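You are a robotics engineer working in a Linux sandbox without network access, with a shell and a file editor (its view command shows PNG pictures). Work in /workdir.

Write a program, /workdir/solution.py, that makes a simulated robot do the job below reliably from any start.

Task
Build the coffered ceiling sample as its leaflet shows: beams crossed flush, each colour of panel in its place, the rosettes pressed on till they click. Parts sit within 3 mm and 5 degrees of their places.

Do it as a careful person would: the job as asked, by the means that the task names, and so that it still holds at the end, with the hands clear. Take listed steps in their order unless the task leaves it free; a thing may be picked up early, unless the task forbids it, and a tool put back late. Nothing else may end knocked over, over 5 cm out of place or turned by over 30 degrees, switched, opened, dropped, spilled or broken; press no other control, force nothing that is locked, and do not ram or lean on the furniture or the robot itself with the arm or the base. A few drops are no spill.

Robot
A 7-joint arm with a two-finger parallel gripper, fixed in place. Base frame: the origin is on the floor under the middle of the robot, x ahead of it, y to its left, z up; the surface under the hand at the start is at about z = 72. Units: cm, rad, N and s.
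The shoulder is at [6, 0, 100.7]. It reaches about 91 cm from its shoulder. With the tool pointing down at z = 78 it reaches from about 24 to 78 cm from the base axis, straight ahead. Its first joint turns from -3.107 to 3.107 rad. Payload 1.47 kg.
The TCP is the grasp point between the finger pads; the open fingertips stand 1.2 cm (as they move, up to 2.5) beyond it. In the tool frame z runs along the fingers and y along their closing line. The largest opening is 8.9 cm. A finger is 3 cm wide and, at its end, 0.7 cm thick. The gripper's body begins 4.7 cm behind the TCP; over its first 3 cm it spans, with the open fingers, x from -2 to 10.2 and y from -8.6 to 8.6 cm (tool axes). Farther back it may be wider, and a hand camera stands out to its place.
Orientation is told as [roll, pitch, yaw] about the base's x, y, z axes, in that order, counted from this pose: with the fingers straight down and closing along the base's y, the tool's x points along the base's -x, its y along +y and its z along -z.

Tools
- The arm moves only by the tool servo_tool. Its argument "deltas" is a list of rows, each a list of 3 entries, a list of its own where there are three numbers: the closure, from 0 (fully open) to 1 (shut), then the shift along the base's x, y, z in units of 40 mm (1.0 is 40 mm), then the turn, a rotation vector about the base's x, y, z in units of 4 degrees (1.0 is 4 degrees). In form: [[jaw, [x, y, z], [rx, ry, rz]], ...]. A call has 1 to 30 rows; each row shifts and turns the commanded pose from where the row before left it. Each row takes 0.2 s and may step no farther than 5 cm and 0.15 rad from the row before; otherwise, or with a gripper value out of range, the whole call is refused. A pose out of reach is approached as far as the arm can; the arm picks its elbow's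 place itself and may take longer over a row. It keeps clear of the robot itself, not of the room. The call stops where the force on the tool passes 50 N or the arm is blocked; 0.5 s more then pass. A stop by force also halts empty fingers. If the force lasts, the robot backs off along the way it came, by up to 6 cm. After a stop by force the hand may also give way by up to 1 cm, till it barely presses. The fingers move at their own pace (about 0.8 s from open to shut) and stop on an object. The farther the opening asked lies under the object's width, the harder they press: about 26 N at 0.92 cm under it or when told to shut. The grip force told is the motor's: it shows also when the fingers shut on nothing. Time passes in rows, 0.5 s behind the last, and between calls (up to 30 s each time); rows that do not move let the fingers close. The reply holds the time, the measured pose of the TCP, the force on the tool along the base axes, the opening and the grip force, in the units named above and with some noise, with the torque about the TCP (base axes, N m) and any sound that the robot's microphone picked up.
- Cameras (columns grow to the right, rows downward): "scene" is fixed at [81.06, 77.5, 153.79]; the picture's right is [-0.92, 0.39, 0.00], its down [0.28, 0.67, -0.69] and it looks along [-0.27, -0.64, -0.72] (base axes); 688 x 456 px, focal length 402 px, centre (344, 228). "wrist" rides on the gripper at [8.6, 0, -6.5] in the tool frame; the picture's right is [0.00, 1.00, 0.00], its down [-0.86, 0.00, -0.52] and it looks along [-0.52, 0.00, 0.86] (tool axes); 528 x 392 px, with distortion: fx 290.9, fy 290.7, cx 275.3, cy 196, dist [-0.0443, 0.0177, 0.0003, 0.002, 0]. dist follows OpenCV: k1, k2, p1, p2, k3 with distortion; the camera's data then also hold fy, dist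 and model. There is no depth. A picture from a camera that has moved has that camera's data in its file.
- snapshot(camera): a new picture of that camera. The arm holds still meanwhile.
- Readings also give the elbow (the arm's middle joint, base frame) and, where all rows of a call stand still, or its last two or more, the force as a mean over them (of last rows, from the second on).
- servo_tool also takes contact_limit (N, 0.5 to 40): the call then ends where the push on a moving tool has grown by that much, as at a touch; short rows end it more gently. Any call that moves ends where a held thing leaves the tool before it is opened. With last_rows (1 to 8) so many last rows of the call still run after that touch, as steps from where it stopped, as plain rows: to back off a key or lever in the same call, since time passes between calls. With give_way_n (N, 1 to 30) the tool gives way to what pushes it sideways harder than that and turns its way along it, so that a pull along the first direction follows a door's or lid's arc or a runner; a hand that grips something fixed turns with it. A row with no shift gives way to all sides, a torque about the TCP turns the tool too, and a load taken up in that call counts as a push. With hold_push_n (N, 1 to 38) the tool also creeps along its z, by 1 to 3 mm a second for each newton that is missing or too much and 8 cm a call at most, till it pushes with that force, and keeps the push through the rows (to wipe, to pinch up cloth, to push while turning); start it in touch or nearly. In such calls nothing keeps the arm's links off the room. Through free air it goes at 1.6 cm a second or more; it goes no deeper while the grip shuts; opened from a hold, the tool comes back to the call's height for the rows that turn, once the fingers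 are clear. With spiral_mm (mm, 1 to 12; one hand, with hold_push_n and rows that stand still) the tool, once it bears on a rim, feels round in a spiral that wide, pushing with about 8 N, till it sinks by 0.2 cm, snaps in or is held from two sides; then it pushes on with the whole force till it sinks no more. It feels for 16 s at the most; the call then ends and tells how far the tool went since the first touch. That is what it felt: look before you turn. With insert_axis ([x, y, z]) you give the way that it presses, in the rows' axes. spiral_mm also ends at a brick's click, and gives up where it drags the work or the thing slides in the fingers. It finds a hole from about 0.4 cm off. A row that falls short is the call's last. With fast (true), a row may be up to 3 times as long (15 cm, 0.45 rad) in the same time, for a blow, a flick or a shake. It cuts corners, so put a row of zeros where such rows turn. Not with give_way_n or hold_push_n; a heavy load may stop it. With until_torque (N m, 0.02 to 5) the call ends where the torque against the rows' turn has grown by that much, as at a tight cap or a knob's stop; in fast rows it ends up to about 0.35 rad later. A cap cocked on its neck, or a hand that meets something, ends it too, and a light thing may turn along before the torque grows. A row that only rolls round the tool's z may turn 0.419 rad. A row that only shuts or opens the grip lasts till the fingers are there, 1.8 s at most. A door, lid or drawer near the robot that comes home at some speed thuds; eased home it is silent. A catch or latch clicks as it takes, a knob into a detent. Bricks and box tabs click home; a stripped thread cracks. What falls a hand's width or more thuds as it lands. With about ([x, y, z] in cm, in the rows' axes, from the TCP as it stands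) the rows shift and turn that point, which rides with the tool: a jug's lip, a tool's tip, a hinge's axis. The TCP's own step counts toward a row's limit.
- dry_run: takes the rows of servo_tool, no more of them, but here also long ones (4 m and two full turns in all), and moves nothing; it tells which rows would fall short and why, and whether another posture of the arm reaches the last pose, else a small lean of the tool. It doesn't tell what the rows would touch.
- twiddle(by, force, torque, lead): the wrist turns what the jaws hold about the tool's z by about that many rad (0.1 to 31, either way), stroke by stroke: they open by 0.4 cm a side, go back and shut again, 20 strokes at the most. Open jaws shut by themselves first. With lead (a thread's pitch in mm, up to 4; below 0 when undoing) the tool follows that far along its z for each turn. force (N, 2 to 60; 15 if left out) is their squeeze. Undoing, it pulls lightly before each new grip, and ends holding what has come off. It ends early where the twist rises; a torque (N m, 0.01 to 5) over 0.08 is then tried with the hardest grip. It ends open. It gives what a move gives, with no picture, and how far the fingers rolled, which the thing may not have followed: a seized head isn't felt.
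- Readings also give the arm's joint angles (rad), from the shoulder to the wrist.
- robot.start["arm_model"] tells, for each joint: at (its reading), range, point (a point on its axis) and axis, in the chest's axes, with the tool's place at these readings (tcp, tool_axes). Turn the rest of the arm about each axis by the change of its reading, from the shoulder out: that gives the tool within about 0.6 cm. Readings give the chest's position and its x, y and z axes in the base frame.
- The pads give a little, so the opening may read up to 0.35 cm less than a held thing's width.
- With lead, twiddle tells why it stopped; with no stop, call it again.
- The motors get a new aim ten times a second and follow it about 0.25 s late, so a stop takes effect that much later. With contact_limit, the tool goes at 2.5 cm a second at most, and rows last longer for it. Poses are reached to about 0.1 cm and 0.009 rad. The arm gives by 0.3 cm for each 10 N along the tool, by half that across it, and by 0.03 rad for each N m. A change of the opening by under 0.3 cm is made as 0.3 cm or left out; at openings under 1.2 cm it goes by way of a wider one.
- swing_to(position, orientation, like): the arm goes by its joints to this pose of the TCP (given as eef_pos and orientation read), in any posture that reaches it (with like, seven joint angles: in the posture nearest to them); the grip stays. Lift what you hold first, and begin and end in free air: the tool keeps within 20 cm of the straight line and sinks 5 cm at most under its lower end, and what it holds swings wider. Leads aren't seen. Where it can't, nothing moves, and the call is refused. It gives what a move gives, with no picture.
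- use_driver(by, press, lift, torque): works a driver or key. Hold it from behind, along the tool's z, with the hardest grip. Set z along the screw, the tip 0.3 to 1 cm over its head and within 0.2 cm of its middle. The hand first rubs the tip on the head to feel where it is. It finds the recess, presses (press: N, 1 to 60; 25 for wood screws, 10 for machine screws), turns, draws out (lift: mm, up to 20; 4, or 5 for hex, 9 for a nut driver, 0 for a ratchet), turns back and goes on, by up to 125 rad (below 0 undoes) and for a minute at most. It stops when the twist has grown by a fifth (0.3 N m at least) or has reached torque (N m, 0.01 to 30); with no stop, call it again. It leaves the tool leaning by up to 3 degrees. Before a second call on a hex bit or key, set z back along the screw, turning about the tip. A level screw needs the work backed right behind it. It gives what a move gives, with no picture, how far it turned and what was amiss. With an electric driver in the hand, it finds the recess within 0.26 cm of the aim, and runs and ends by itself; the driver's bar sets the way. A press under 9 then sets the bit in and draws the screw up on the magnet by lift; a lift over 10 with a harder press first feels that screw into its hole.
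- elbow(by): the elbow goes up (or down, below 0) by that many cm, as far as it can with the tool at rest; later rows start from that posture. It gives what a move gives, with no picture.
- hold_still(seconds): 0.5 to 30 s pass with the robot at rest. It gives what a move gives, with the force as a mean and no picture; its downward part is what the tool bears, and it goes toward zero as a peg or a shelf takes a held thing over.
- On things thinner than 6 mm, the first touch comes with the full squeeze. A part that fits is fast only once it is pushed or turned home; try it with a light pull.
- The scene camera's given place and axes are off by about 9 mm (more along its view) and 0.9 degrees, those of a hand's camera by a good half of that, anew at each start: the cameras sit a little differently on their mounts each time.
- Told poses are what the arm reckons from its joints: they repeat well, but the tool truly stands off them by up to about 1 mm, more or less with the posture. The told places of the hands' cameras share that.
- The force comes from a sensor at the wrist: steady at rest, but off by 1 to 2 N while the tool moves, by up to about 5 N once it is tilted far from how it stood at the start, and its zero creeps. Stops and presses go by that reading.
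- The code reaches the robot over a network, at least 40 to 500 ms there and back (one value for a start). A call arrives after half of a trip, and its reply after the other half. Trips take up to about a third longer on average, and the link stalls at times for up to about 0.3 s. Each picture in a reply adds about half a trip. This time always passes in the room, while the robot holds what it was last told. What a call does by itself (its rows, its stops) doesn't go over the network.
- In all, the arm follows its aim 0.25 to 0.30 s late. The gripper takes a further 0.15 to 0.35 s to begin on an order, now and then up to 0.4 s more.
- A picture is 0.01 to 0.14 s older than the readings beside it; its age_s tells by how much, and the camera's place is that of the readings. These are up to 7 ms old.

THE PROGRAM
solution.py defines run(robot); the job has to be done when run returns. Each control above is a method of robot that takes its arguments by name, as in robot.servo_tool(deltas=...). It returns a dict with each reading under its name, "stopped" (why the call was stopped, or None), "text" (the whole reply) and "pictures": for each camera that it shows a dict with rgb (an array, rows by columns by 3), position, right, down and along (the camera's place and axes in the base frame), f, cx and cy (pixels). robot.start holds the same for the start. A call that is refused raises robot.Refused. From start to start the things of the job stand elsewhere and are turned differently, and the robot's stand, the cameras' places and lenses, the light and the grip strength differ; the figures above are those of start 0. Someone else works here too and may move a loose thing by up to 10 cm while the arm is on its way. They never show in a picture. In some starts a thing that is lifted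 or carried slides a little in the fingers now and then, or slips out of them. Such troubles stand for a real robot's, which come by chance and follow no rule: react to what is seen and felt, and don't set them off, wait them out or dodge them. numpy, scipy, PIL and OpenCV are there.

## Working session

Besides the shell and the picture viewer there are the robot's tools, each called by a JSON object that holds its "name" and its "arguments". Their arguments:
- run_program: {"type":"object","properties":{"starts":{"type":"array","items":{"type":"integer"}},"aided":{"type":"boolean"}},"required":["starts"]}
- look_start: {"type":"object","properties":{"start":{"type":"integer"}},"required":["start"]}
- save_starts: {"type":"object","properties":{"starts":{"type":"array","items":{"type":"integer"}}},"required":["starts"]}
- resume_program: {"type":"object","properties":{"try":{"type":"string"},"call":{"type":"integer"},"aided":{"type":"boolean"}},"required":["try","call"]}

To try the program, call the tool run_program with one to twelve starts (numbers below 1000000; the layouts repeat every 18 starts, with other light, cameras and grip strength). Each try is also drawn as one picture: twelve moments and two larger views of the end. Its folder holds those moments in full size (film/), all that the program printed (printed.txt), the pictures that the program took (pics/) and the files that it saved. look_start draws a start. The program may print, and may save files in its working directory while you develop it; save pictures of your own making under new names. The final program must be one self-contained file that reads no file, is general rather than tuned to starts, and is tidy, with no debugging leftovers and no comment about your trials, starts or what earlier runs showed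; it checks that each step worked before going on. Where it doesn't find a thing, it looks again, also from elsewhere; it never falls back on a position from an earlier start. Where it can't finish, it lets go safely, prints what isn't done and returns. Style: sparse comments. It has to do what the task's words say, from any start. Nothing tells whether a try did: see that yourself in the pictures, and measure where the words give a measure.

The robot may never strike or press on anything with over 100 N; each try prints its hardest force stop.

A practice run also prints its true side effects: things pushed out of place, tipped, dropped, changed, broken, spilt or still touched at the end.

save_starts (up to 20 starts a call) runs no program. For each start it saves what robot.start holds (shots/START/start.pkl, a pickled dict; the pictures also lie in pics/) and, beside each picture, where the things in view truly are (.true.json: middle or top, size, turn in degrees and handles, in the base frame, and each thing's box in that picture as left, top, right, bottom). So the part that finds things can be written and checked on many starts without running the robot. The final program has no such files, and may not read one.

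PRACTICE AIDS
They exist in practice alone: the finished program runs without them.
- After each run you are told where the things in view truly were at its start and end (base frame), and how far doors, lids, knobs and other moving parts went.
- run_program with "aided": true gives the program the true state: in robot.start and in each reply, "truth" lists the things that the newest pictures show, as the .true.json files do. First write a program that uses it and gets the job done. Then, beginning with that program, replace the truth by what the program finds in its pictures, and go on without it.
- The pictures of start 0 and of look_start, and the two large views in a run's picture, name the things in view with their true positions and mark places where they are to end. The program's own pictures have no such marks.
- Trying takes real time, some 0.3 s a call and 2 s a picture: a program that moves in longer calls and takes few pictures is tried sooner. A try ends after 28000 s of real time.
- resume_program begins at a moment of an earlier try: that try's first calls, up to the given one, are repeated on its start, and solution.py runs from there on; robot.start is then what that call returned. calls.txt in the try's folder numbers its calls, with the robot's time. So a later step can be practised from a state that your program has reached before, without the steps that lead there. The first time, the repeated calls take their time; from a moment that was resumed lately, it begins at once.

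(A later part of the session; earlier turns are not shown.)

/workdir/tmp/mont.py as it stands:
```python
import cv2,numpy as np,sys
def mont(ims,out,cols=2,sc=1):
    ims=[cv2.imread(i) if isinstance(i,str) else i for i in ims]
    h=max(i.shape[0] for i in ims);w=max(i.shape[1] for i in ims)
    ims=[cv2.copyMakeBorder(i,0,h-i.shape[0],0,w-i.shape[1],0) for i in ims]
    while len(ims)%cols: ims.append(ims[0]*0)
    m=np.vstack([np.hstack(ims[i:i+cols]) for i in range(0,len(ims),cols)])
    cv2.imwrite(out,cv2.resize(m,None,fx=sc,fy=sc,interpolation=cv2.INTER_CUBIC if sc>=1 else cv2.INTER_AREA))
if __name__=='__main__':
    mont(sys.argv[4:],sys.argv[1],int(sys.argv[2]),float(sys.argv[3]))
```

{"name": "run_program", "arguments": {"starts": [2]}}

```text
start 2: the program ran to its end; ended at 117 s after 72 calls; force stops 0; side effects: none; picture: runs/004_start2/film.png
truly, at the start (base frame, cm): ceiling beam middle [60.0, 25.0, 73.5], turned 173.0 degrees; ceiling beam middle [59.5, 30.8, 73.5], turned -178.0 degrees; ceiling beam middle [57.5, 36.8, 73.5], turned 177.0 degrees; ceiling beam middle [63.6, 43.0, 73.5], turned -179.0 degrees; coffer panel middle [71.4, -16.7, 73.8], turned 83.0 degrees; coffer panel middle [70.9, -26.8, 73.8], turned 95.0 degrees; coffer panel middle [72.5, -38.3, 73.8], turned 100.0 degrees; coffer panel middle [61.8, -16.8, 73.8], turned 90.0 degrees; coffer panel middle [57.8, -26.4, 73.8], turned 80.0 degrees; coffer panel middle [57.4, -38.9, 73.8], turned 96.0 degrees; coffer panel middle [37.4, -13.1, 73.8], turned 90.0 degrees; coffer panel middle [35.8, -25.6, 73.8], turned 115.0 degrees; coffer panel middle [47.1, -36.0, 73.8], turned 83.0 degrees; rosette middle [71.7, 48.7, 72.8], turned 126.0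 degrees; rosette middle [73.5, 38.7, 72.8], turned 101.0 degrees; rosette middle [45.0, 44.4, 72.8], turned 66.0 degrees
truly, at the end (base frame, cm): ceiling beam middle [60.0, 25.0, 73.5], turned 173.0 degrees; ceiling beam middle [59.5, 30.8, 73.5], turned -178.0 degrees; ceiling beam middle [57.5, 36.8, 73.5], turned 177.0 degrees; ceiling beam middle [63.6, 43.0, 73.5], turned -179.0 degrees; coffer panel middle [71.4, -16.7, 73.8], turned 83.0 degrees; coffer panel middle [70.9, -26.8, 73.8], turned 95.0 degrees; coffer panel middle [72.5, -38.3, 73.8], turned 100.0 degrees; coffer panel middle [61.8, -16.8, 73.8], turned 90.0 degrees; coffer panel middle [57.8, -26.4, 73.8], turned 80.0 degrees; coffer panel middle [57.4, -38.9, 73.8], turned 96.0 degrees; coffer panel middle [37.4, -13.1, 73.8], turned 90.0 degrees; coffer panel middle [35.8, -25.6, 73.8], turned 115.0 degrees; coffer panel middle [47.1, -36.0, 73.8], turned 83.0 degrees; rosette middle [71.7, 48.7, 72.8], turned 126.0 degrees; rosette middle [73.5, 38.7, 72.8], turned 101.0 degrees; rosette middle [45.0, 44.4, 72.8], turned 66.0 degrees
[47.97, -23.99, 74.11] [0.0, 0.004, 3.137] [-0.2, 0.1, 0.6] 6.2 0.0 stopped in row 20: the force on the tool changed by as much as was asked; the commanded pose now lies on the row's line, as far along as the tool got 97.0
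time_s: 97.0
eef_pos: [47.97, -23.99, 74.11]
orientation: [0.0, 0.004, 3.137]
wrist_force: [-0.2, 0.1, 0.6]
ft_torque: [0.0, -0.01, 0.0]
gripper_width: 6.2
grip_force: 0.0
joint angles: [-0.094, 0.485, -0.412, 2.18, 0.377, 0.541, -0.784]
elbow: [23.72, -3.81, 124.4]
joints allow a turn about the tool's z of: [4.363, -3.316]
chest position: [0.0, 0.0, 100.7]
chest axes: [[1.0, 0.0, 0.0], [0.0, 1.0, 0.0], [0.0, 0.0, 1.0]]
stopped in row 20: the force on the tool changed by as much as was asked; the commanded pose now lies on the row's line, as far along as the tool got
rel [0, 0, 10] (0, 0, 0) [47.92, -23.99, 84.14] [0.0, 0.005, 3.137] [0.2, 0.2, 0.1] 8.88 0.0 None 98.5
{'stopped': None, 'text': 'would fall short: row 1 (row 1: the arm is stretched; short by 12.0 cm and 0.0 rad; no clear posture reaches the last pose from here)', 'would fall short': 'row 1 (row 1: the arm is stretched; short by 12.0 cm and 0.0 rad; no clear posture reaches the last pose from here)', 'pictures': {}}
{'stopped': None, 'text': 'every row is in reach', 'every row is in reach': '', 'pictures': {}}
move [50, 10, 108] [50.11, 10.02, 107.92] [-0.004, 0.002, -3.14] [0.1, -0.1, 0.4] 8.88 0.1 None 102.4
   cam [ 8.573  0.008 -6.483] [-0.516 -0.001  0.856] [-0.001  1.     0.001] [ 58.67  10.   114.42]
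move [50, 40, 110] [49.96, 40.0, 110.02] [0.004, -0.003, 3.14] [0.3, 0.1, 0.2] 8.88 0.1 None 105.4
   cam [ 8.611 -0.008 -6.446] [-0.518 -0.001  0.856] [0.    1.    0.002] [ 58.59  40.02 116.44]
move [50, 30, 112] [50.0, 29.99, 112.02] [-0.001, 0.349, -3.139] [-0.1, 0.1, 0.4] 8.88 0.1 None 107.5
   cam [ 8.601 -0.071 -6.469] [-0.516 -0.     0.856] [-0.002  1.    -0.001] [ 55.87  30.07 121.04]
move [42, 8, 108] [41.98, 7.95, 108.01] [-0.004, 0.0, 2.093] [-0.1, -0.2, 0.2] 8.88 0.0 None 110.5
   cam [ 8.551 -0.008 -6.49 ] [-0.515  0.001  0.857] [ 0.002  1.    -0.   ] [ 46.23   0.53 114.5 ]
move [54, 30, 92] [54.07, 30.05, 92.07] [0.005, -0.524, 3.14] [0.4, -0.2, -0.1] 8.88 0.0 None 114.5
   cam [ 8.612 -0.015 -6.502] [-0.516 -0.001  0.856] [-0.001  1.     0.001] [64.78 30.08 93.39]
move [52, 42, 88] [51.97, 41.98, 87.91] [0.005, -0.26, 3.142] [0.4, 0.0, -0.3] 8.88 0.0 None 116.7
   cam [ 8.569 -0.063 -6.533] [-0.516 -0.003  0.857] [-0.     1.     0.004] [61.93 42.08 92.02]
```

```bash
cd /workdir; head -52 runs/004*/printed.txt | cut -c1-170
```

```text
move [58, 4, 86] [57.86, 4.0, 85.9] [0.0, -0.005, -3.137] [-0.4, -0.2, -0.1] 8.88 0.0 None 5.9
   cam [ 8.638 -0.01  -6.503] [-0.515 -0.001  0.857] [-0.002  1.     0.   ] [66.53  4.05 92.36]
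hold [57.92, 4.01, 85.93] [0.0, -0.004, -3.138] [-0.1, 0.1, 0.0] 8.88 0.0 None 7.8
   cam [ 8.584 -0.009 -6.474] [-0.516 -0.001  0.856] [-0.001  1.     0.   ] [66.53  4.05 92.37]
hold [57.92, 4.01, 85.93] [0.0, -0.004, -3.138] [0.0, 0.1, 0.0] 8.88 0.2 None 9.7
   cam [ 8.584 -0.009 -6.474] [-0.516 -0.001  0.856] [-0.001  1.     0.   ] [66.53  4.05 92.37]
rel [0, 0, 0] (0, 0, 0) [57.92, 4.01, 85.93] [0.0, -0.004, -3.138] [-0.2, -0.1, -0.2] 8.88 0.1 None 11.3
rel [0, 0, 0] (0, 0, 0) [57.92, 4.01, 85.93] [0.0, -0.004, -3.138] [-0.2, 0.0, -0.2] 8.88 0.0 None 12.4
rel [0, 0, 0] (0, 0, 0) [57.92, 4.01, 85.93] [0.0, -0.004, -3.138] [-0.2, 0.0, -0.1] 8.88 0.0 None 13.4
rel [0.05, 0, 0] (0, 0, 0) [58.0, 3.95, 85.93] [0.0, -0.004, -3.138] [-0.1, 0.0, -0.1] 8.88 0.1 None 14.5
rel [0.05, 0, 0] (0, 0, 0) [58.01, 3.97, 85.94] [0.0, -0.004, -3.138] [-0.2, -0.1, 0.0] 8.88 0.1 None 15.6
rel [0.05, 0, 0] (0, 0, 0) [58.08, 4.03, 85.94] [0.0, -0.004, -3.138] [-0.2, 0.1, 0.0] 8.88 0.0 None 16.7
rel [0.05, 0, 0] (0, 0, 0) [58.14, 3.95, 85.93] [0.0, -0.004, -3.138] [-0.1, 0.0, -0.3] 8.88 0.0 None 17.8
rel [-0.05, 0, 0] (0, 0, 0) [58.14, 3.96, 85.94] [0.0, -0.004, -3.138] [0.0, 0.0, -0.3] 8.88 0.2 None 18.9
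rel [-0.05, 0, 0] (0, 0, 0) [58.06, 4.03, 85.95] [0.0, -0.004, -3.138] [0.1, -0.1, 0.0] 8.88 0.1 None 20.0
rel [-0.05, 0, 0] (0, 0, 0) [58.0, 3.94, 85.97] [0.0, -0.004, -3.138] [0.2, 0.0, 0.0] 8.88 0.1 None 21.1
rel [-0.05, 0, 0] (0, 0, 0) [58.0, 3.95, 85.96] [0.0, -0.004, -3.138] [0.1, 0.1, -0.1] 8.88 0.0 None 22.2
rel [0, 0.05, 0] (0, 0, 0) [57.94, 4.04, 85.95] [0.0, -0.004, -3.138] [0.0, -0.1, 0.0] 8.88 0.0 None 23.3
rel [0, 0.05, 0] (0, 0, 0) [57.94, 4.04, 85.94] [0.0, -0.004, -3.138] [0.0, -0.1, 0.0] 8.88 0.0 None 24.4
rel [0, 0.05, 0] (0, 0, 0) [57.93, 4.18, 85.96] [0.0, -0.004, -3.138] [0.1, -0.2, -0.3] 8.88 0.0 None 25.4
rel [0, -0.05, 0] (0, 0, 0) [57.92, 4.03, 85.92] [0.0, -0.004, -3.138] [0.0, 0.0, 0.0] 8.88 0.0 None 26.5
rel [0, -0.05, 0] (0, 0, 0) [57.92, 4.04, 85.93] [0.0, -0.004, -3.138] [0.0, 0.0, -0.1] 8.88 0.1 None 27.7
rel [0, -0.05, 0] (0, 0, 0) [57.92, 4.04, 85.93] [0.0, -0.004, -3.138] [-0.1, 0.0, -0.2] 8.88 0.0 None 28.7
rel [0, 0, 0] [0, 0, 0.2] [57.92, 4.04, 85.93] [0.0, -0.004, -3.138] [0.1, -0.1, -0.1] 8.88 0.1 None 29.8
rel [0, 0, 0] [0, 0, 0.2] [57.92, 4.04, 85.93] [0.0, -0.003, -3.13] [0.0, 0.0, -0.1] 8.88 0.0 None 30.9
rel [0, 0, -2] (0, 0, 0) [57.9, 4.02, 83.97] [0.0, -0.003, -3.13] [0.2, -0.1, 0.1] 8.88 0.1 None 32.2
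rel [0, 0, 2] (0, 0, 0) [57.93, 4.0, 85.92] [0.0, -0.003, -3.13] [0.1, 0.0, -0.2] 8.88 0.1 None 33.5
rel [0, 0, -2] (0, 0, 0) [57.96, 4.01, 83.97] [0.0, -0.003, -3.13] [0.0, 0.0, 0.0] 8.88 0.0 None 34.8
rel [0, 0, 2] (0, 0, 0) [57.92, 4.02, 86.0] [0.0, -0.003, -3.13] [0.0, -0.1, -0.3] 8.88 0.0 None 36.0
rel [0, 0, -2] (0, 0, 0) [57.93, 4.0, 83.96] [0.0, -0.003, -3.13] [0.1, 0.0, 0.0] 8.88 0.0 None 38.6
rel [0, 0, 2] (0, 0, 0) [57.93, 4.02, 86.0] [0.0, -0.003, -3.13] [0.0, -0.2, -0.1] 8.88 0.1 None 39.8
move [58, 4, 86] [58.04, 3.95, 85.98] [0.004, 0.002, -1.572] [0.2, 0.1, 0.0] 8.88 0.0 None 43.1
   cam [ 8.663 -0.005 -6.463] [-0.517 -0.001  0.856] [-0.004  1.    -0.001] [58.02 12.6  92.46]
move [58, 4, 86] [58.07, 4.0, 86.0] [-0.004, -0.002, 1.571] [0.0, -0.1, 0.0] 8.88 0.0 None 49.1
   cam [ 8.607  0.006 -6.437] [-0.516 -0.     0.856] [0.001 1.    0.001] [58.04 -4.62 92.42]
move [33, 0, 86] [32.99, 0.02, 85.91] [0.003, 0.002, 3.141] [0.0, -0.1, 0.1] 8.88 0.1 None 53.1
   cam [ 8.653 -0.016 -6.483] [-0.518 -0.001  0.856] [-0.002  1.    -0.   ] [41.63  0.05 92.41]
move [48, -24, 80] [48.02, -24.04, 79.95] [-0.005, 0.002, -3.138] [0.0, -0.2, 0.0] 0.0 15.6 None 56.3
move [48, -24, 75.5] [48.03, -23.95, 75.56] [0.0, -0.007, 3.138] [0.1, 0.0, -0.1] 0.0 15.2 None 57.5
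rel [0, 0, 0] (0, 0, 0) [47.99, -23.94, 75.56] [0.0, -0.007, 3.136] [0.1, 0.0, 0.1] 0.0 15.4 None 58.6
rel [0, 0, -2] (0, 0, 0) [48.01, -23.97, 74.45] [0.0, -0.007, 3.136] [-0.1, -0.1, 0.1] 0.0 15.5 stopped in row 16: the force on the tool changed by as much as was asked; 
move [48, -24, 75.5] [47.98, -23.98, 75.5] [-0.002, 0.005, -3.138] [0.1, -0.1, 0.1] 1.8 0.0 None 64.4
rel [0, 0, 0] (0, 0, 0) [47.98, -23.98, 75.5] [-0.002, 0.005, -3.138] [0.0, -0.1, -0.1] 1.8 0.1 None 65.5
rel [0, 0, -2] (0, 0, 0) [47.98, -23.95, 74.55] [0.0, 0.004, -3.138] [0.1, 0.0, 0.5] 1.8 0.0 stopped in row 16: the force on the tool changed by as much as was asked; the
move [48, -24, 75.5] [48.0, -24.01, 75.54] [0.005, -0.002, 3.138] [0.0, -0.1, 0.0] 2.68 0.1 None 71.2
rel [0, 0, 0] (0, 0, 0) [47.99, -24.01, 75.53] [0.005, -0.002, 3.136] [0.0, -0.1, -0.1] 2.68 0.1 None 72.3
rel [0, 0, -2] (0, 0, 0) [48.03, -24.05, 74.54] [0.005, -0.002, 3.136] [0.0, 0.1, 0.2] 2.68 0.1 stopped in row 14: the force on the tool changed by as much as was asked; 
move [48, -24, 75.5] [47.95, -23.92, 75.54] [-0.002, 0.004, -3.138] [-0.1, 0.0, 0.0] 3.6 0.0 None 77.8
rel [0, 0, 0] (0, 0, 0) [47.95, -23.92, 75.53] [-0.002, 0.004, -3.138] [-0.2, 0.0, -0.1] 3.6 0.1 None 78.9
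rel [0, 0, -2] (0, 0, 0) [47.96, -23.95, 74.5] [-0.002, 0.004, -3.138] [0.0, 0.1, 0.3] 3.6 0.0 stopped in row 15: the force on the tool changed by as much as was asked; t
move [48, -24, 75.5] [48.0, -24.0, 75.5] [0.0, -0.009, -3.138] [0.2, -0.2, -0.1] 4.48 0.1 None 84.4
rel [0, 0, 0] (0, 0, 0) [47.99, -23.99, 75.49] [0.0, -0.009, -3.138] [0.2, -0.1, 0.0] 4.48 0.1 None 85.5
```

```bash
cd /workdir; cat > tmp/core.py <<'E'
import numpy as np, cv2, pickle, json, glob
from scipy.spatial.transform import Rotation as Rot
from scipy.optimize import least_squares
from scipy import ndimage
np.set_printoptions(precision=3,suppress=True,linewidth=160)
def pose(p=(0,0,0),w=(0,0,0)):
    T=np.eye(4); T[:3,:3]=cv2.Rodrigues(np.array(w,float))[0]; T[:3,3]=p; return T
def apply(T,P): return np.asarray(P)@T[:3,:3].T+T[:3,3]
inv=np.linalg.inv
class View:
    def __init__(s,pic):
        s.rgb=np.asarray(pic['rgb']); s.told=np.eye(4); s.told[:3]=np.c_[pic['right'],pic['down'],pic['along'],pic['position']]
        s.f=np.array([pic['f'],pic.get('fy',pic['f'])]); s.c=np.array([pic['cx'],pic['cy']])-OFF; s.dist=np.array(pic.get('dist',np.zeros(5)),float)
        s.img=cv2.GaussianBlur(s.rgb.astype('f4'),(0,0),.6); s.T=s.told
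    def project(s,P,T=None):
        T=s.T if T is None else T
        Q=(np.asarray(P)-T[:3,3])@T[:3,:3]; x,y=Q[...,0]/Q[...,2],Q[...,1]/Q[...,2]
        k1,k2,p1,p2,k3=s.dist; r=x*x+y*y; g=1+r*(k1+r*(k2+r*k3))
        return np.stack([x*g+2*p1*x*y+p2*(r+2*x*x),y*g+p1*(r+2*y*y)+2*p2*x*y],-1)*s.f+s.c
    def rays(s,uv):
        n=cv2.undistortPoints(((np.reshape(uv,(-1,1,2))-s.c)/s.f).astype(float),np.eye(3),s.dist)[:,0]
        return np.c_[n,np.ones(len(n))]@s.T[:3,:3].T
    def onz(s,uv,z):
        d=s.rays(uv); return s.T[:3,3]+d*((z-s.T[2,3])/d[:,2:])
OFF=0.5
def load(f):
    p=json.load(open(f.replace('.png','.json'))); p['rgb']=cv2.imread(f)[...,::-1]; return View(p)
def hits(o,P,boxes,eps=.02):
    d=P-o; d=np.where(abs(d)<1e-9,1e-9,d); out=np.zeros(len(P),bool)
    for lo,hi in boxes:
        a=(np.array(lo)+eps-o)/d;b=(np.array(hi)-eps-o)/d
        t0=np.minimum(a,b).max(1);t1=np.maximum(a,b).min(1); out|=(t0<t1)&(t0<1)&(t1>0)
    return out
def square(h,z):
    c=[(h,h,z),(-h,h,z),(-h,-h,z),(h,-h,z)]; return [(c[i],c[(i+1)%4]) for i in range(4)]
def sample(edges,n):
    e=np.array(edges,float); t=(np.arange(n)+.5)/n
    P=e[:,None,0]+(e[:,None,1]-e[:,None,0])*t[None,:,None]; D=e[:,1]-e[:,0]; D/=np.linalg.norm(D,axis=1)[:,None]
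    return P.reshape(-1,3),np.repeat(D,n,0)
def ring(a,b,z0,z1): return [((a,-b,z0),(b,b,z1)),((-b,-b,z0),(-a,b,z1)),((-b,a,z0),(b,b,z1)),((-b,-b,z0),(b,-a,z1))]
def search(img,uv,n,reach):
    s=np.arange(-reach-1,reach+1.01,.5); q=(uv[:,None]+n[:,None]*s[None,:,None]).astype('f4')
    pr=cv2.remap(img,q[...,0],q[...,1],cv2.INTER_CUBIC,borderMode=cv2.BORDER_REPLICATE).reshape(len(uv),len(s),-1)
    g=np.linalg.norm(pr[:,2:]-pr[:,:-2],axis=2); s=s[1:-1]
    pk=(g[:,1:-1]>=g[:,2:])&(g[:,1:-1]>=g[:,:-2])
    k=(g[:,1:-1]*pk*np.exp(-.5*(s[1:-1]/reach)**2)).argmax(1)+1; i=np.arange(len(uv))
    a,b,c=g[i,k-1],g[i,k],g[i,k+1]
    return s[k]+.25*(a-c)/np.minimum(a-2*b+c,-1e-6), b*pk[i,k-1]
def draw(v,uv,sc=2,col=(0,255,0),im=None):
    if im is None: im=cv2.resize(v.rgb[...,::-1].copy(),None,fx=sc,fy=sc,interpolation=cv2.INTER_CUBIC)
    for u in uv:
        x,y=((u+.5)*sc-.5).round().astype(int)
        if 0<=x<im.shape[1] and 0<=y<im.shape[0]: im[y:y+2,x:x+2]=col
    return im
E
cat > tmp/ba.py <<'E'
from core import *
import core,sys
from mont import mont
core.OFF=float(sys.argv[1])
fs=sorted(glob.glob('../runs/003_start2/pics/*wrist.png'))
vs=[load(f) for f in fs if f[-13:-10] in('000','002','005','007','010','012','015','017','020','030')]
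def model(d):
    a,b,z0,z1=d[:4]
    P,D=sample(square(b,z1)+square(d[4],z1)+square(a,z0),40)
    return P,D,ring(a,b,z0,z1)
x=np.r_[np.zeros(6),57,4,0,12.8,14.8,72.9,76,12.8]
def proj(x,v,P): return v.project(apply(pose((x[6],x[7],0),(0,0,x[8])),P),v.told@pose(x[:3],x[3:6]))
for it,reach in enumerate([20,14,8,5,3,2,2,2]):
    obs=[]
    P,D,bx=model(x[9:])
    for v in vs:
        uv=proj(x,v,P); t=proj(x,v,P+.01*D)-uv; n=np.c_[t[:,1],-t[:,0]]; n/=np.linalg.norm(n,axis=1)[:,None]
        o=apply(inv(pose((x[6],x[7],0),(0,0,x[8]))),(v.told@pose(x[:3],x[3:6]))[:3,3])
        out=np.cross(D,[0,0,1]); facing=((o-P)*out).sum(1)/np.linalg.norm(o-P,axis=1); k=np.arange(len(P))//160
        ok=np.where(k==0,facing<-.02,np.where(k==1,facing>.02,facing<-.1))
        ok&=(uv>5).all(1)&(uv<[523,387]).all(1)&~((uv[:,1]>250)&((uv[:,0]<175)|(uv[:,0]>370)))
        ok&=~(hits(o,P,bx,.1))
        i=np.flatnonzero(ok)
        img=v.img if reach<4 else (100*np.log((v.img[...,2]+3)/(v.img[...,0]+3))).clip(-40,0)
        s,g=search(img,uv[i],n[i],reach); m=g>6; i=i[m]
        obs.append((v,i,uv[i]+n[i]*s[m,None],n[i]))
    def res(x,cat=True):
        P=model(x[9:])[0]
        r=[((proj(x,v,P[i])-q)*n).sum(1) for v,i,q,n in obs]
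        return np.concatenate(r) if cat else r
    x0=x.copy()
    x=least_squares(lambda x:np.r_[res(x),(x[9:]-x0[9:])*(100 if reach>8 else 0)],x,loss='soft_l1',f_scale=reach/5).x
    print(reach,x,np.median(abs(res(x))))
print([round(float(np.sqrt(np.mean(r**2))),2) for r in res(x,False)])
np.save('ba.npy',x)
mont([draw(v,q,1,(0,0,255),draw(v,proj(x,v,P),1)) for v,i,q,n in obs[2:8]],'a.png',3)
E
cd tmp; python3 ba.py 0 | tail -2; python3 ba.py .5
```

```text
2 [ 0.111 -0.098  0.186 -0.003  0.001  0.004 58.054  5.094  0.001 12.82  14.978 74.155 76.92  12.824] 0.14634120411089405
[0.44, 0.17, 0.18, 0.32, 0.26, 0.28, 0.3, 0.29, 0.22, 0.27]
20 [-0.252 -0.176  0.112 -0.002  0.009 -0.001 57.926  5.04   0.007 13.037 14.719 73.642 77.085 12.972] 1.1760742833120572
14 [ 0.113 -0.207  0.157 -0.005 -0.001  0.004 58.064  5.103  0.001 12.866 14.971 74.029 77.013 12.829] 0.23958826252270649
8 [ 0.113 -0.133  0.186 -0.002 -0.001  0.004 58.062  5.102  0.001 12.796 15.019 74.133 76.922 12.782] 0.20118168607123463
5 [ 0.111 -0.129  0.188 -0.002 -0.001  0.004 58.062  5.102  0.001 12.795 15.018 74.133 76.922 12.782] 0.19336196451276969
3 [ 0.113 -0.096  0.182 -0.002 -0.001  0.004 58.054  5.099  0.001 12.825 14.984 74.159 76.923 12.823] 0.15684000528112338
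2 [ 0.112 -0.102  0.18  -0.002 -0.001  0.004 58.054  5.099  0.001 12.825 14.984 74.159 76.924 12.824] 0.14181416856293044
2 [ 0.111 -0.102  0.18  -0.002 -0.001  0.004 58.054  5.099  0.001 12.826 14.983 74.159 76.925 12.824] 0.139022832917093
2 [ 0.111 -0.103  0.18  -0.002 -0.001  0.004 58.054  5.099  0.001 12.826 14.983 74.159 76.925 12.824] 0.1391212235325755
[0.41, 0.15, 0.17, 0.31, 0.24, 0.3, 0.25, 0.25, 0.23, 0.26]
```

```bash
cd /workdir/tmp; cat > m2.py <<'E'
from core import *
from mont import mont
x=np.load('ba.npy'); M=pose(x[:3],x[3:6])
V={}
for f in sorted(glob.glob('../runs/003_start2/pics/*wrist.png')):
    v=load(f); v.T=v.told@M; V[f[-13:-10]]=v
def tri(obs):
    A=np.zeros((3,3));b=np.zeros(3)
    for v,uv in obs:
        d=v.rays(uv)[0]; d/=np.linalg.norm(d); Q=np.eye(3)-np.outer(d,d); A+=Q;b+=Q@v.T[:3,3]
    P=np.linalg.solve(A,b); return P,np.array([np.linalg.norm(v.project(P)-uv) for v,uv in obs])
for sx in(-1,1):
  for sy in(-1,1):
    obs=[]
    for k in('005','007','010','012','015','017'):
        v=V[k]; uv=v.project([58.05+4.6*sx,5.1+4.6*sy,77.8]); u,w=uv.round().astype(int)
        p=v.img[w-12:w+13,u-12:u+13]; m=np.clip(p[...,2]/p[...,0]-.8,0,.15); c=ndimage.center_of_mass(m); obs.append((v,np.array([u-12+c[1],w-12+c[0]])))
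    print('pin',*tri(obs))
def fitdims(items,model,d0,name):
    # items: (xyyaw, [views])
    x=np.r_[d0,np.ravel([i[0] for i in items])]; nd=len(d0)
    def T(x,j): q=x[nd+3*j:nd+3*j+3]; return pose((q[0],q[1],72),(0,0,np.radians(q[2])))
    for reach in(4,3,2,2,1.5,1.5):
        obs=[]
        for j,(q,ks,*a) in enumerate(items):
            P,D,bx=model(x[:nd],*a)
            for k in ks:
                v=V[k]; uv=v.project(apply(T(x,j),P)); t=v.project(apply(T(x,j),P+.01*D))-uv; n=np.c_[t[:,1],-t[:,0]]; n/=np.linalg.norm(n,axis=1)[:,None]
                ok=(uv>5).all(1)&(uv<[523,387]).all(1)&~((uv[:,1]>250)&((uv[:,0]<175)|(uv[:,0]>370)))&~hits(apply(inv(T(x,j)),v.T[:3,3]),P,bx)
                i=np.flatnonzero(ok); s,g=search(v.img,uv[i],n[i],reach); m=g>5; i=i[m]
                obs.append((j,v,i,uv[i]+n[i]*s[m,None],n[i]))
        def res(x): return np.concatenate([((v.project(apply(T(x,j),model(x[:nd],*items[j][2:])[0][i]))-q)*n).sum(1) for j,v,i,q,n in obs]+[(x[:nd]-d0)*.5])
        x=least_squares(res,x,loss='cauchy',f_scale=.4).x
    print(name,x[:nd],'\n',x[nd:].reshape(-1,3),np.median(abs(res(x))))
    ims={}
    for j,v,i,q,n in obs: ims[id(v)]=draw(v,v.project(apply(T(x,j),model(x[:nd],*items[j][2:])[0][i])),2,im=ims.get(id(v)))
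    return list(ims.values())
def beam(d,up):
    L,w,h,a,b,z=d
    prof=[(-L,0),(L,0),(L,h),(b,h),(b,z),(a,z),(a,h),(-a,h),(-a,z),(-b,z),(-b,h),(-L,h)]
    bx=[((-L,-w,0),(L,w,z)),((-L,-w,0),(-b,w,h)),((-a,-w,0),(a,w,h)),((b,-w,0),(L,w,h))]
    if not up: prof=[(p,h-q) for p,q in prof]; bx[0]=((-L,-w,h-z),(L,w,h))
    e=[((p,-w,q),(p,w,q)) for p,q in prof]+[((prof[i-1][0],y,prof[i-1][1]),(prof[i][0],y,prof[i][1])) for i in range(12) for y in(-w,w)]
    return *sample(e,10),bx
ks=['020','022','025','012','005']
a=fitdims([((60,25,173),ks,1),((59.5,30.8,-178),ks,1),((57.5,36.8,177),ks[:3],0),((63.6,43,-179),ks[:3],0)],beam,[12.7,1,3,3.55,5.65,1.5],'beam')
def panel(d):
    w,t,ro,ri,h,z0=d
    return *sample(square(w,z0)+square(w,t)+square(ro,h)+square(ri,h)+square(ro,t)+square(ri,t),14),[((-w,-w,z0),(w,w,t)),((-.9,-.9,0),(.9,.9,3.6))]+ring(ri,ro,0,h)
b=fitdims([((61.8,-16.8,90),['005','012','030','035']),((57.8,-26.4,80),['030','032','035']),((71.4,-16.7,83),['012','030','035']),((61.8,-16.8,90),['032'])],panel,[3.5,.4,3.1,2.6,.7,0],'panel')
mont([a[1],b[3]],'a.png',1)
E
python3 m2.py
```

```text
pin [53.468  0.5   77.636] [0.183 0.346 0.541 0.252 0.651 1.278]
pin [53.447  9.7   77.672] [0.426 0.63  0.598 0.624 0.749 2.959]
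pin [62.66   0.501 77.578] [0.372 0.113 0.09  0.275 0.244 1.193]
pin [62.64   9.693 77.63 ] [0.237 0.524 0.769 0.373 0.258 1.399]
beam [12.723  1.004  3.015  3.554  5.664  1.489] 
 [[  59.983   25.099  173.198]
 [  59.49    30.92  -177.649]
 [  57.439   36.902  177.393]
 [  63.513   43.118 -178.676]] 0.21119732268782823
panel [3.496 0.74  3.1   2.641 0.965 0.241] 
 [[ 61.851 -16.68   89.906]
 [ 57.924 -26.298  79.837]
 [ 71.465 -16.644  82.578]
 [ 61.828 -16.908  89.956]] 0.3563572872398237
```

View /workdir/tmp/a.png

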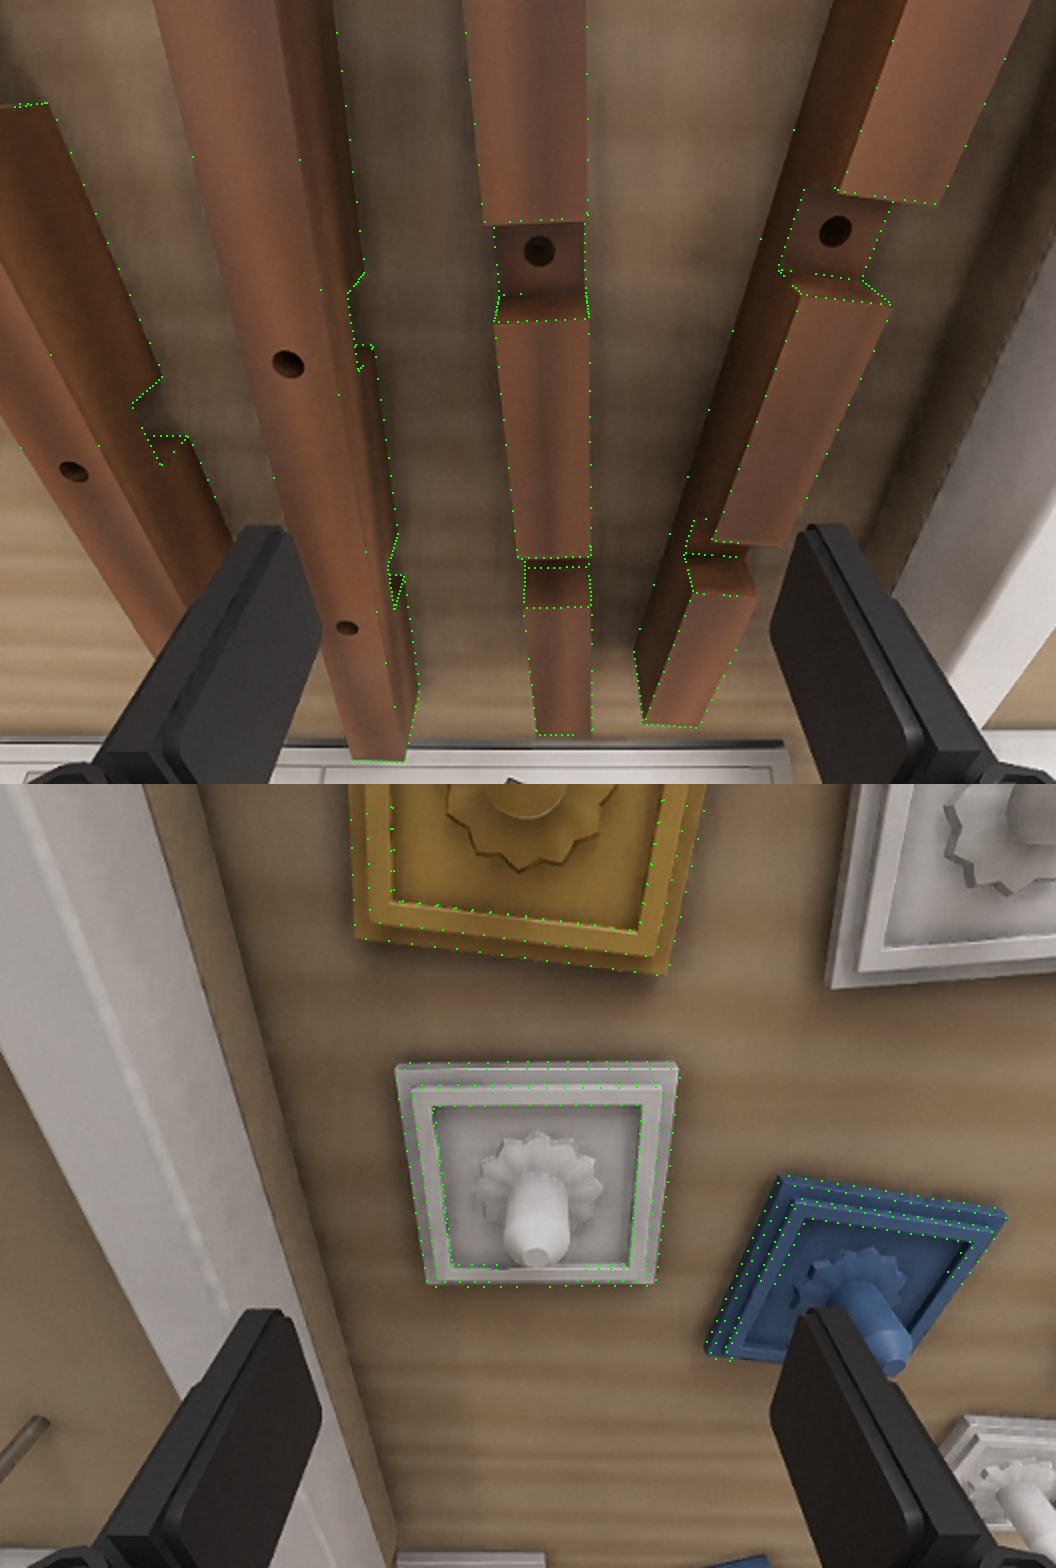

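```bash
cd /workdir; F=(runs/004_start2/pics/*wrist.png); echo ${F[@]: -6}; python3 tmp/mont.py tmp/a.png 3 1 ${F[@]: -6}
```

```text
runs/004_start2/pics/078_wrist.png runs/004_start2/pics/080_wrist.png runs/004_start2/pics/082_wrist.png runs/004_start2/pics/085_wrist.png runs/004_start2/pics/088_wrist.png runs/004_start2/pics/090_wrist.png
```

View /workdir/tmp/a.png

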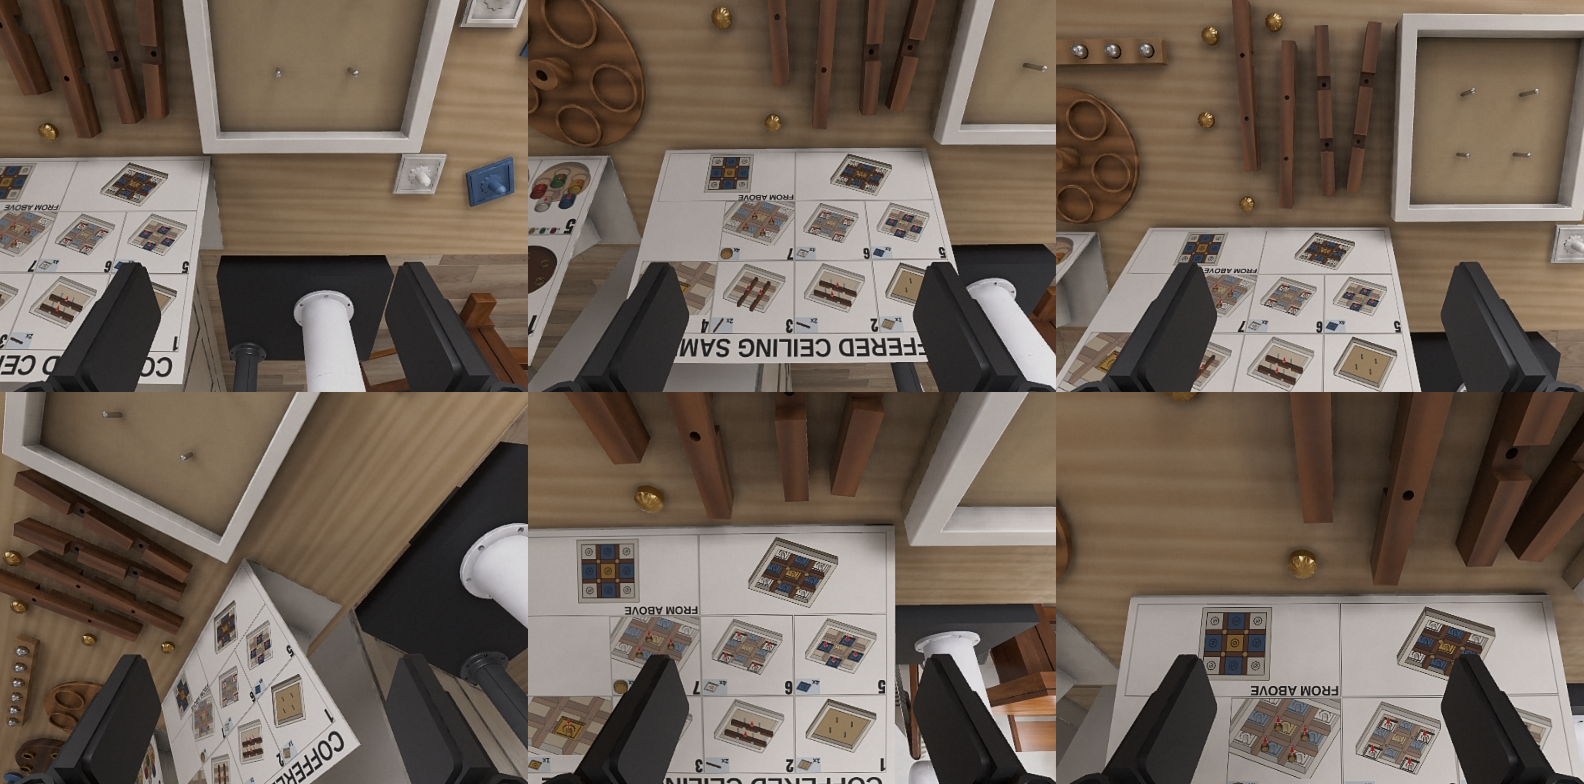

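```bash
cd /workdir/tmp; cat >> core.py <<'E'
def tri(obs):
    A=np.zeros((3,3));b=np.zeros(3)
    for v,uv in obs:
        d=v.rays(uv)[0]; d/=np.linalg.norm(d); Q=np.eye(3)-np.outer(d,d); A+=Q;b+=Q@v.T[:3,3]
    P=np.linalg.solve(A,b); return P,np.array([np.linalg.norm(v.project(P)-uv) for v,uv in obs])
def views(run,M):
    V={}
    for f in sorted(glob.glob(f'/workdir/runs/{run}*/pics/*wrist.png')):
        v=load(f); v.T=v.told@M; V[f.split('/')[-1].split('_')[0]]=v
    return V
E
cat > m3.py <<'E'
from core import *
x=np.load('ba.npy'); M=pose(x[:3],x[3:6])
V=views('004',M)
print(tri([(V['078'],(184,383)),(V['085'],(360,353))]))
print(tri([(V['078'],(211,156)),(V['085'],(247,167))]))
print(V['080'].onz([(140,150),(400,149)],72.2), V['078'].onz([(222,249),(500,249)],72))
print('other',V['082'].onz([(110,38),(110,64),(83,175)],73))
for s in (2,0,7):
    d=pickle.load(open(f'../shots/{s}/start.pkl','rb')); m=d['arm_model']
    T=np.eye(4); pts=[]
    for q,p,a in zip(m['at'],m['point'],m['axis']):
        pts.append(np.r_[apply(T,p),T[:3,:3]@a]); T=T@pose(p)@pose(w=-q*np.array(a))@pose(-np.array(p))
    if s==2: print(np.array(pts))
    print(apply(T,m['tcp']))
# frame positions in all starts
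for s in range(18):
    v=load(f'../shots/{s}/pics/000_wrist.png')
    ch=np.log((v.img[...,2]+3)/(v.img[...,0]+3))
    P,D=sample(square(13.9,77),20); Po,_=sample(square(15.8,77),20); Pi,_=sample(square(12,77),20)
    best=[]
    for cx in np.arange(52,64,.25):
      for cy in np.arange(-1,11,.25):
        for a in (-.06,-.03,0,.03,.06):
            T=pose((cx,cy,0),(0,0,a)); f=lambda P: ndimage.map_coordinates(ch,v.project(apply(T,P)).T[::-1],order=1,cval=np.nan)
            best.append((np.nansum(2*f(P)-f(Po)-f(Pi)),cx,cy,a))
    print(s,np.array(max(best)),end='; ')
E
python3 m3.py
```

```text
(array([25.781, 19.823, 98.567]), array([1.006, 1.07 ]))
(array([40.048, 20.446, 71.257]), array([1.104, 1.075]))
[[40.542 61.876 72.2  ]
 [40.398 19.449 72.2  ]] [[ 21.272  20.268  72.   ]
 [ 21.041 -33.446  72.   ]]
other [[71.417 55.501 73.   ]
 [67.611 55.873 73.   ]
 [50.091 62.381 73.   ]]
[[ 6.     0.     0.     0.     0.     1.   ]
 [ 6.     0.     0.    -0.     1.     0.   ]
 [ 6.001 -0.002 29.299 -0.    -0.     1.   ]
 [11.25   0.003 29.301 -0.     1.    -0.   ]
 [ 3.497 -0.001 63.553 -0.    -0.     1.   ]
 [ 3.497 -0.001 63.553 -0.     1.    -0.   ]
 [-4.103 -0.003 73.255 -0.    -0.     1.   ]]
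[-4.108  0.001 88.235]
[-4.107  0.003 88.223]
[-4.109  0.007 88.236]
0 [24.676 57.5    5.75   0.   ]; 1 [19.403 58.     3.75   0.   ]; 2 [38.294 57.5    5.     0.   ]; 3 [38.099 58.75   5.     0.   ]; 4 [45.034 57.5    5.25   0.03 ]; 5 [42.248 57.5    5.75  -0.03 ]; 6 [12.372 58.25   5.    -0.03 ]; 7 [20.02 57.5   4.    0.  ]; 8 [42.342 57.5    5.25   0.   ]; 9 [37.105 57.75   5.25   0.   ]; 10 [17.608 57.75   4.     0.   ]; 11 [34.55 58.    5.75 -0.03]; 12 [37.8  57.    5.75  0.  ]; 13 [38.123 58.     5.5    0.   ]; 14 [26.121 57.5    4.5    0.03 ]; 15 [22.416 58.75   4.75   0.   ]; 16 [27.581 58.25   4.25   0.   ]; 17 [46.478 58.25   5.     0.   ]; 
```

```bash
cd /workdir; cat > tmp/head.py <<'E'
import numpy as np, pickle, time
from scipy.spatial.transform import Rotation as Rot
np.set_printoptions(precision=3,suppress=True)
R0=np.diag([-1.,1,-1])
def Rof(r): return Rot.from_euler('xyz',r['orientation']).as_matrix()@R0
def tool(yaw,tilt=0,az=None):
    az=yaw if az is None else az
    return Rot.from_rotvec(-np.radians(tilt)*np.array([-np.sin(np.radians(az)),np.cos(np.radians(az)),0])).as_matrix()@Rot.from_euler('z',180+yaw,degrees=True).as_matrix()@R0
def run(robot):
    st={'r':robot.start,'jaw':0}; shots=[]
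    def sync(): st['p']=np.array(st['r']['eef_pos']); st['R']=Rof(st['r'])
    def show(tag,r):
        st['r']=r
        extra=[l for l in r['text'].split('\n') if l.split(':')[0] not in ('time_s','eef_pos','orientation','wrist_force','ft_torque','gripper_width','grip_force','joint angles','elbow','chest position','chest axes',"joints allow a turn about the tool's z of")]
        if tag or extra: print(tag,r['eef_pos'],r['orientation'],r['wrist_force'],r['gripper_width'],r['grip_force'],[e.replace("the force on the tool changed by as much as was asked; the commanded pose now lies on the row's line, as far along as the tool got",'touch') for e in extra])
        return r
    def move(p,R=None,step=4,tag='',still=0,**k):
        R=st['R'] if R is None else R
        d=np.array(p)-st['p']; w=Rot.from_matrix(R@st['R'].T).as_rotvec()
        n=int(max(1,np.ceil(np.linalg.norm(d)/step),np.ceil(np.linalg.norm(w)/.14)))
        r=show(tag,robot.servo_tool(deltas=[[st['jaw'],list(d/n/4),list(np.degrees(w)/n/4)]]*n+[[st['jaw'],[0,0,0],[0,0,0]]]*still,**k))
        st['p']=np.array(p,float); st['R']=R
        if r['stopped']: st['p'][2]=r['eef_pos'][2]
        if 'hold_push_n' in k: sync()
        return r
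    def rel(d,**k): return move(st['p']+d,**k)
    def grip(w,tag=''): st['jaw']=float(np.clip(1-w/8.9,0,1)); return rel([0,0,0],tag=tag)
    def fine(p,R):
        move(p,R,still=1)
        for i in range(6):
            e=np.array(p)-st['r']['eef_pos']; w=Rot.from_matrix(R@Rof(st['r']).T).as_rotvec()
            if np.hypot(*e[:2])<.035 and abs(w[2])<.003: break
            move(st['p']+e*.8,Rot.from_rotvec(w*.7).as_matrix()@st['R'],still=1)
        print('fine',i,e,w)
    def snap(c='wrist'):
        r=robot.snapshot(camera=c); r['reading']=st['r']; shots.append(r); pickle.dump(shots,open('shots.pkl','wb')); return r
    def swing(p,R,like,tag=''):
        show(tag,robot.swing_to(position=list(p),orientation=list(Rot.from_matrix(R@R0).as_euler('xyz')),like=list(like))); st['p']=np.array(p,float); st['R']=R
    sync()
E
cd tmp; python3 -c "
from core import *
x=np.load('ba.npy'); M=pose(x[:3],x[3:6]); V=views('003',M)
print(tri([(V['020'],((765-686)/1.3,260/1.3)),(V['025'],(56,62))]))
"; cd ..
cat tmp/head.py - > solution.py <<'E'
    swing([48,0,108],tool(0),[0,0,0,1.7,0,1.5,0])
    move([58,30,112],tool(-62)); grip(3); snap('scene')
    move([58,30,112],tool(28,-15)); snap('scene')
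    Rr=Rot.from_rotvec(np.radians(50)*np.array([np.sin(.49),-np.cos(.49),0])).as_matrix()
    move([66,33,125],Rr@tool(28)); snap('scene')
    move([66,33,125],Rr@tool(-62)); snap('scene')
    move([58,20,100],tool(0))
    F=np.array([58.054,5.099,0])
    for (x,y,a),(tx,ty,ta),tilt in [((59.983,25.099,-6.8),(-4.6,0,-90),0),((59.49,30.92,2.35),(4.6,0,-90),0),((57.44,36.9,-2.6),(0,-4.6,0),0),((63.51,43.12,1.3),(0,4.6,0),20)]:
        R=tool(a,tilt); off=np.array([0,0,1.6+tilt/60])-R[:,2]*1.6
        grip(3.2); move([x,y,79]+off,R); snap()
        fine([x,y,75]+off,R); rel([0,0,-3],step=.5,contact_limit=5,tag='down')
        grip(0,'grip'); rel([0,0,7.5],step=2,still=2,tag='lift'); snap()
        R=tool(ta,tilt); off=np.array([0,0,1.6+tilt/60])-R[:,2]*1.6
        move(F+[tx,ty,79.5]+off,R); fine(F+[tx,ty,78.3]+off,R); snap()
        r=rel([0,0,-4.6],step=.2,contact_limit=6,tag='insert')
        if r['eef_pos'][2]-off[2]>74.6:
            rel([0,0,0],hold_push_n=10,spiral_mm=3,insert_axis=[0,0,-1],still=3,tag='spiral')
        snap(); grip(3.2,'open'); rel([0,0,6],tag='up'); snap()
    grip(4); move([61.8,-16.8,81],tool(0)); snap(); fine([61.8,-16.8,78],tool(0)); rel([0,0,-1.9],step=.5,contact_limit=5,tag='down'); snap()
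    grip(0,'grip'); rel([0,0,7],step=2,still=2,tag='lift'); snap()
    move(F+[0,0,83.1]); fine(F+[0,0,81.6],tool(0)); snap()
    rel([0,0,-4],step=.2,contact_limit=4,tag='insert'); snap(); grip(3,'open'); rel([0,0,6]); snap()
    grip(4); move([56.5,48,82],tool(30,10)); snap(); snap('scene')
    move([56.5,48,77],tool(30,10)); snap()
    move([62,48,75.5],tool(0,20)); snap()
    move([58,20,90],tool(0))
E
```

```text
(array([58.915, 50.505, 72.456]), array([0.229, 0.31 ]))
```

{"name": "run_program", "arguments": {"starts": [2], "aided": true}}

```text
start 2: the program ran to its end; ended at 240 s after 147 calls; force stops 0; side effects: none; picture: runs/005_start2/film.png
truly, at the start (base frame, cm): ceiling beam middle [60.0, 25.0, 73.5], turned 173.0 degrees; ceiling beam middle [59.5, 30.8, 73.5], turned -178.0 degrees; ceiling beam middle [57.5, 36.8, 73.5], turned 177.0 degrees; ceiling beam middle [63.6, 43.0, 73.5], turned -179.0 degrees; coffer panel middle [71.4, -16.7, 73.8], turned 83.0 degrees; coffer panel middle [70.9, -26.8, 73.8], turned 95.0 degrees; coffer panel middle [72.5, -38.3, 73.8], turned 100.0 degrees; coffer panel middle [61.8, -16.8, 73.8], turned 90.0 degrees; coffer panel middle [57.8, -26.4, 73.8], turned 80.0 degrees; coffer panel middle [57.4, -38.9, 73.8], turned 96.0 degrees; coffer panel middle [37.4, -13.1, 73.8], turned 90.0 degrees; coffer panel middle [35.8, -25.6, 73.8], turned 115.0 degrees; coffer panel middle [47.1, -36.0, 73.8], turned 83.0 degrees; rosette middle [71.7, 48.7, 72.8], turned 126.0 degrees; rosette middle [73.5, 38.7, 72.8], turned 101.0 degrees; rosette middle [45.0, 44.4, 72.8], turned 66.0 degrees
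truly, at the end (base frame, cm): 
 0.003, 3.141] [-0.4, -1.6, 6.4] 0.0 15.0 ['mean force: [-0.14, -1.59, 4.19]', 'hardest press of base, trunk or arm so far: 37 N']
lift [61.76, -16.65, 81.23] [0.0, 0.0, -3.142] [0.4, 0.3, 0.7] 0.0 16.6 ['hardest press of base, trunk or arm so far: 37 N', 'stopped in row 3: the held thing left the tool; the commanded pose is now the measured one']
 [58.21, 4.79, 83.43] [0.009, 0.003, 3.14] [1.4, -6.1, 4.4] 0.0 16.8 ['hardest press of base, trunk or arm so far: 37 N']
 [58.44, 4.12, 82.31] [0.011, 0.007, 3.126] [1.6, -14.9, 9.8] 0.0 16.8 ['hardest press of base, trunk or arm so far: 37 N']
 [58.42, 4.13, 82.29] [0.005, 0.012, 3.124] [2.4, -23.8, 17.3] 0.0 16.5 ['hardest press of base, trunk or arm so far: 37 N']
 [58.34, 5.68, 82.09] [-0.004, 0.009, -3.134] [3.0, -15.6, 21.4] 0.0 16.5 ['hardest press of base, trunk or arm so far: 37 N']
 [58.36, 5.48, 81.94] [-0.009, 0.009, -3.136] [5.7, -12.2, 24.1] 0.0 16.2 ['hardest press of base, trunk or arm so far: 37 N']
 [58.34, 5.49, 81.95] [-0.003, 0.014, -3.137] [8.5, -8.9, 25.6] 0.0 16.3 ['hardest press of base, trunk or arm so far: 37 N']
 [58.31, 5.48, 81.94] [-0.009, 0.012, -3.14] [11.6, -5.4, 28.2] 0.0 16.3 ['hardest press of base, trunk or arm so far: 37 N']
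 [58.26, 5.5, 81.95] [-0.007, 0.012, 3.141] [11.5, -2.5, 32.4] 0.0 16.9 ['hardest press of base, trunk or arm so far: 37 N']
fine 5 [-0.256 -0.381 -0.34 ] [-0.009  0.012 -0.002]
insert [58.19, 5.46, 82.0] [-0.007, 0.012, 3.141] [-1.2, -2.3, 1.7] 0.0 16.4 ['hardest press of base, trunk or arm so far: 37 N', 'stopped in row 3: touch']
open [58.27, 5.27, 81.87] [-0.005, 0.012, 3.14] [1.1, -3.9, -0.5] 3.04 0.0 ['mean force: [0.13, -3.71, 1.0]', 'hardest press of base, trunk or arm so far: 37 N']
 [58.14, 5.5, 87.85] [-0.007, 0.01, -3.14] [0.0, 0.0, -0.3] 3.0 0.1 ['hardest press of base, trunk or arm so far: 37 N']
 [58.19, 5.48, 87.87] [-0.007, 0.012, -3.142] [0.1, -0.1, -0.2] 4.0 0.1 ['mean force: [0.11, -0.09, -0.1]', 'hardest press of base, trunk or arm so far: 37 N']
 [58.21, 48.2, 81.85] [-0.019, 0.23, -2.63] [-0.2, 0.1, -0.1] 4.0 0.0 ['hardest press of base, trunk or arm so far: 37 N']
 [58.29, 48.16, 76.92] [-0.019, 0.232, -2.632] [-0.1, 0.1, 0.1] 4.0 0.0 ['hardest press of base, trunk or arm so far: 37 N']
 [63.79, 48.21, 75.32] [-0.018, 0.403, 3.129] [-0.3, 0.3, 0.2] 4.0 0.1 ['hardest press of base, trunk or arm so far: 37 N']
 [59.74, 20.13, 89.8] [-0.017, 0.056, 3.128] [0.0, -0.3, 0.1] 4.0 0.1 ['hardest press of base, trunk or arm so far: 37 N']
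```

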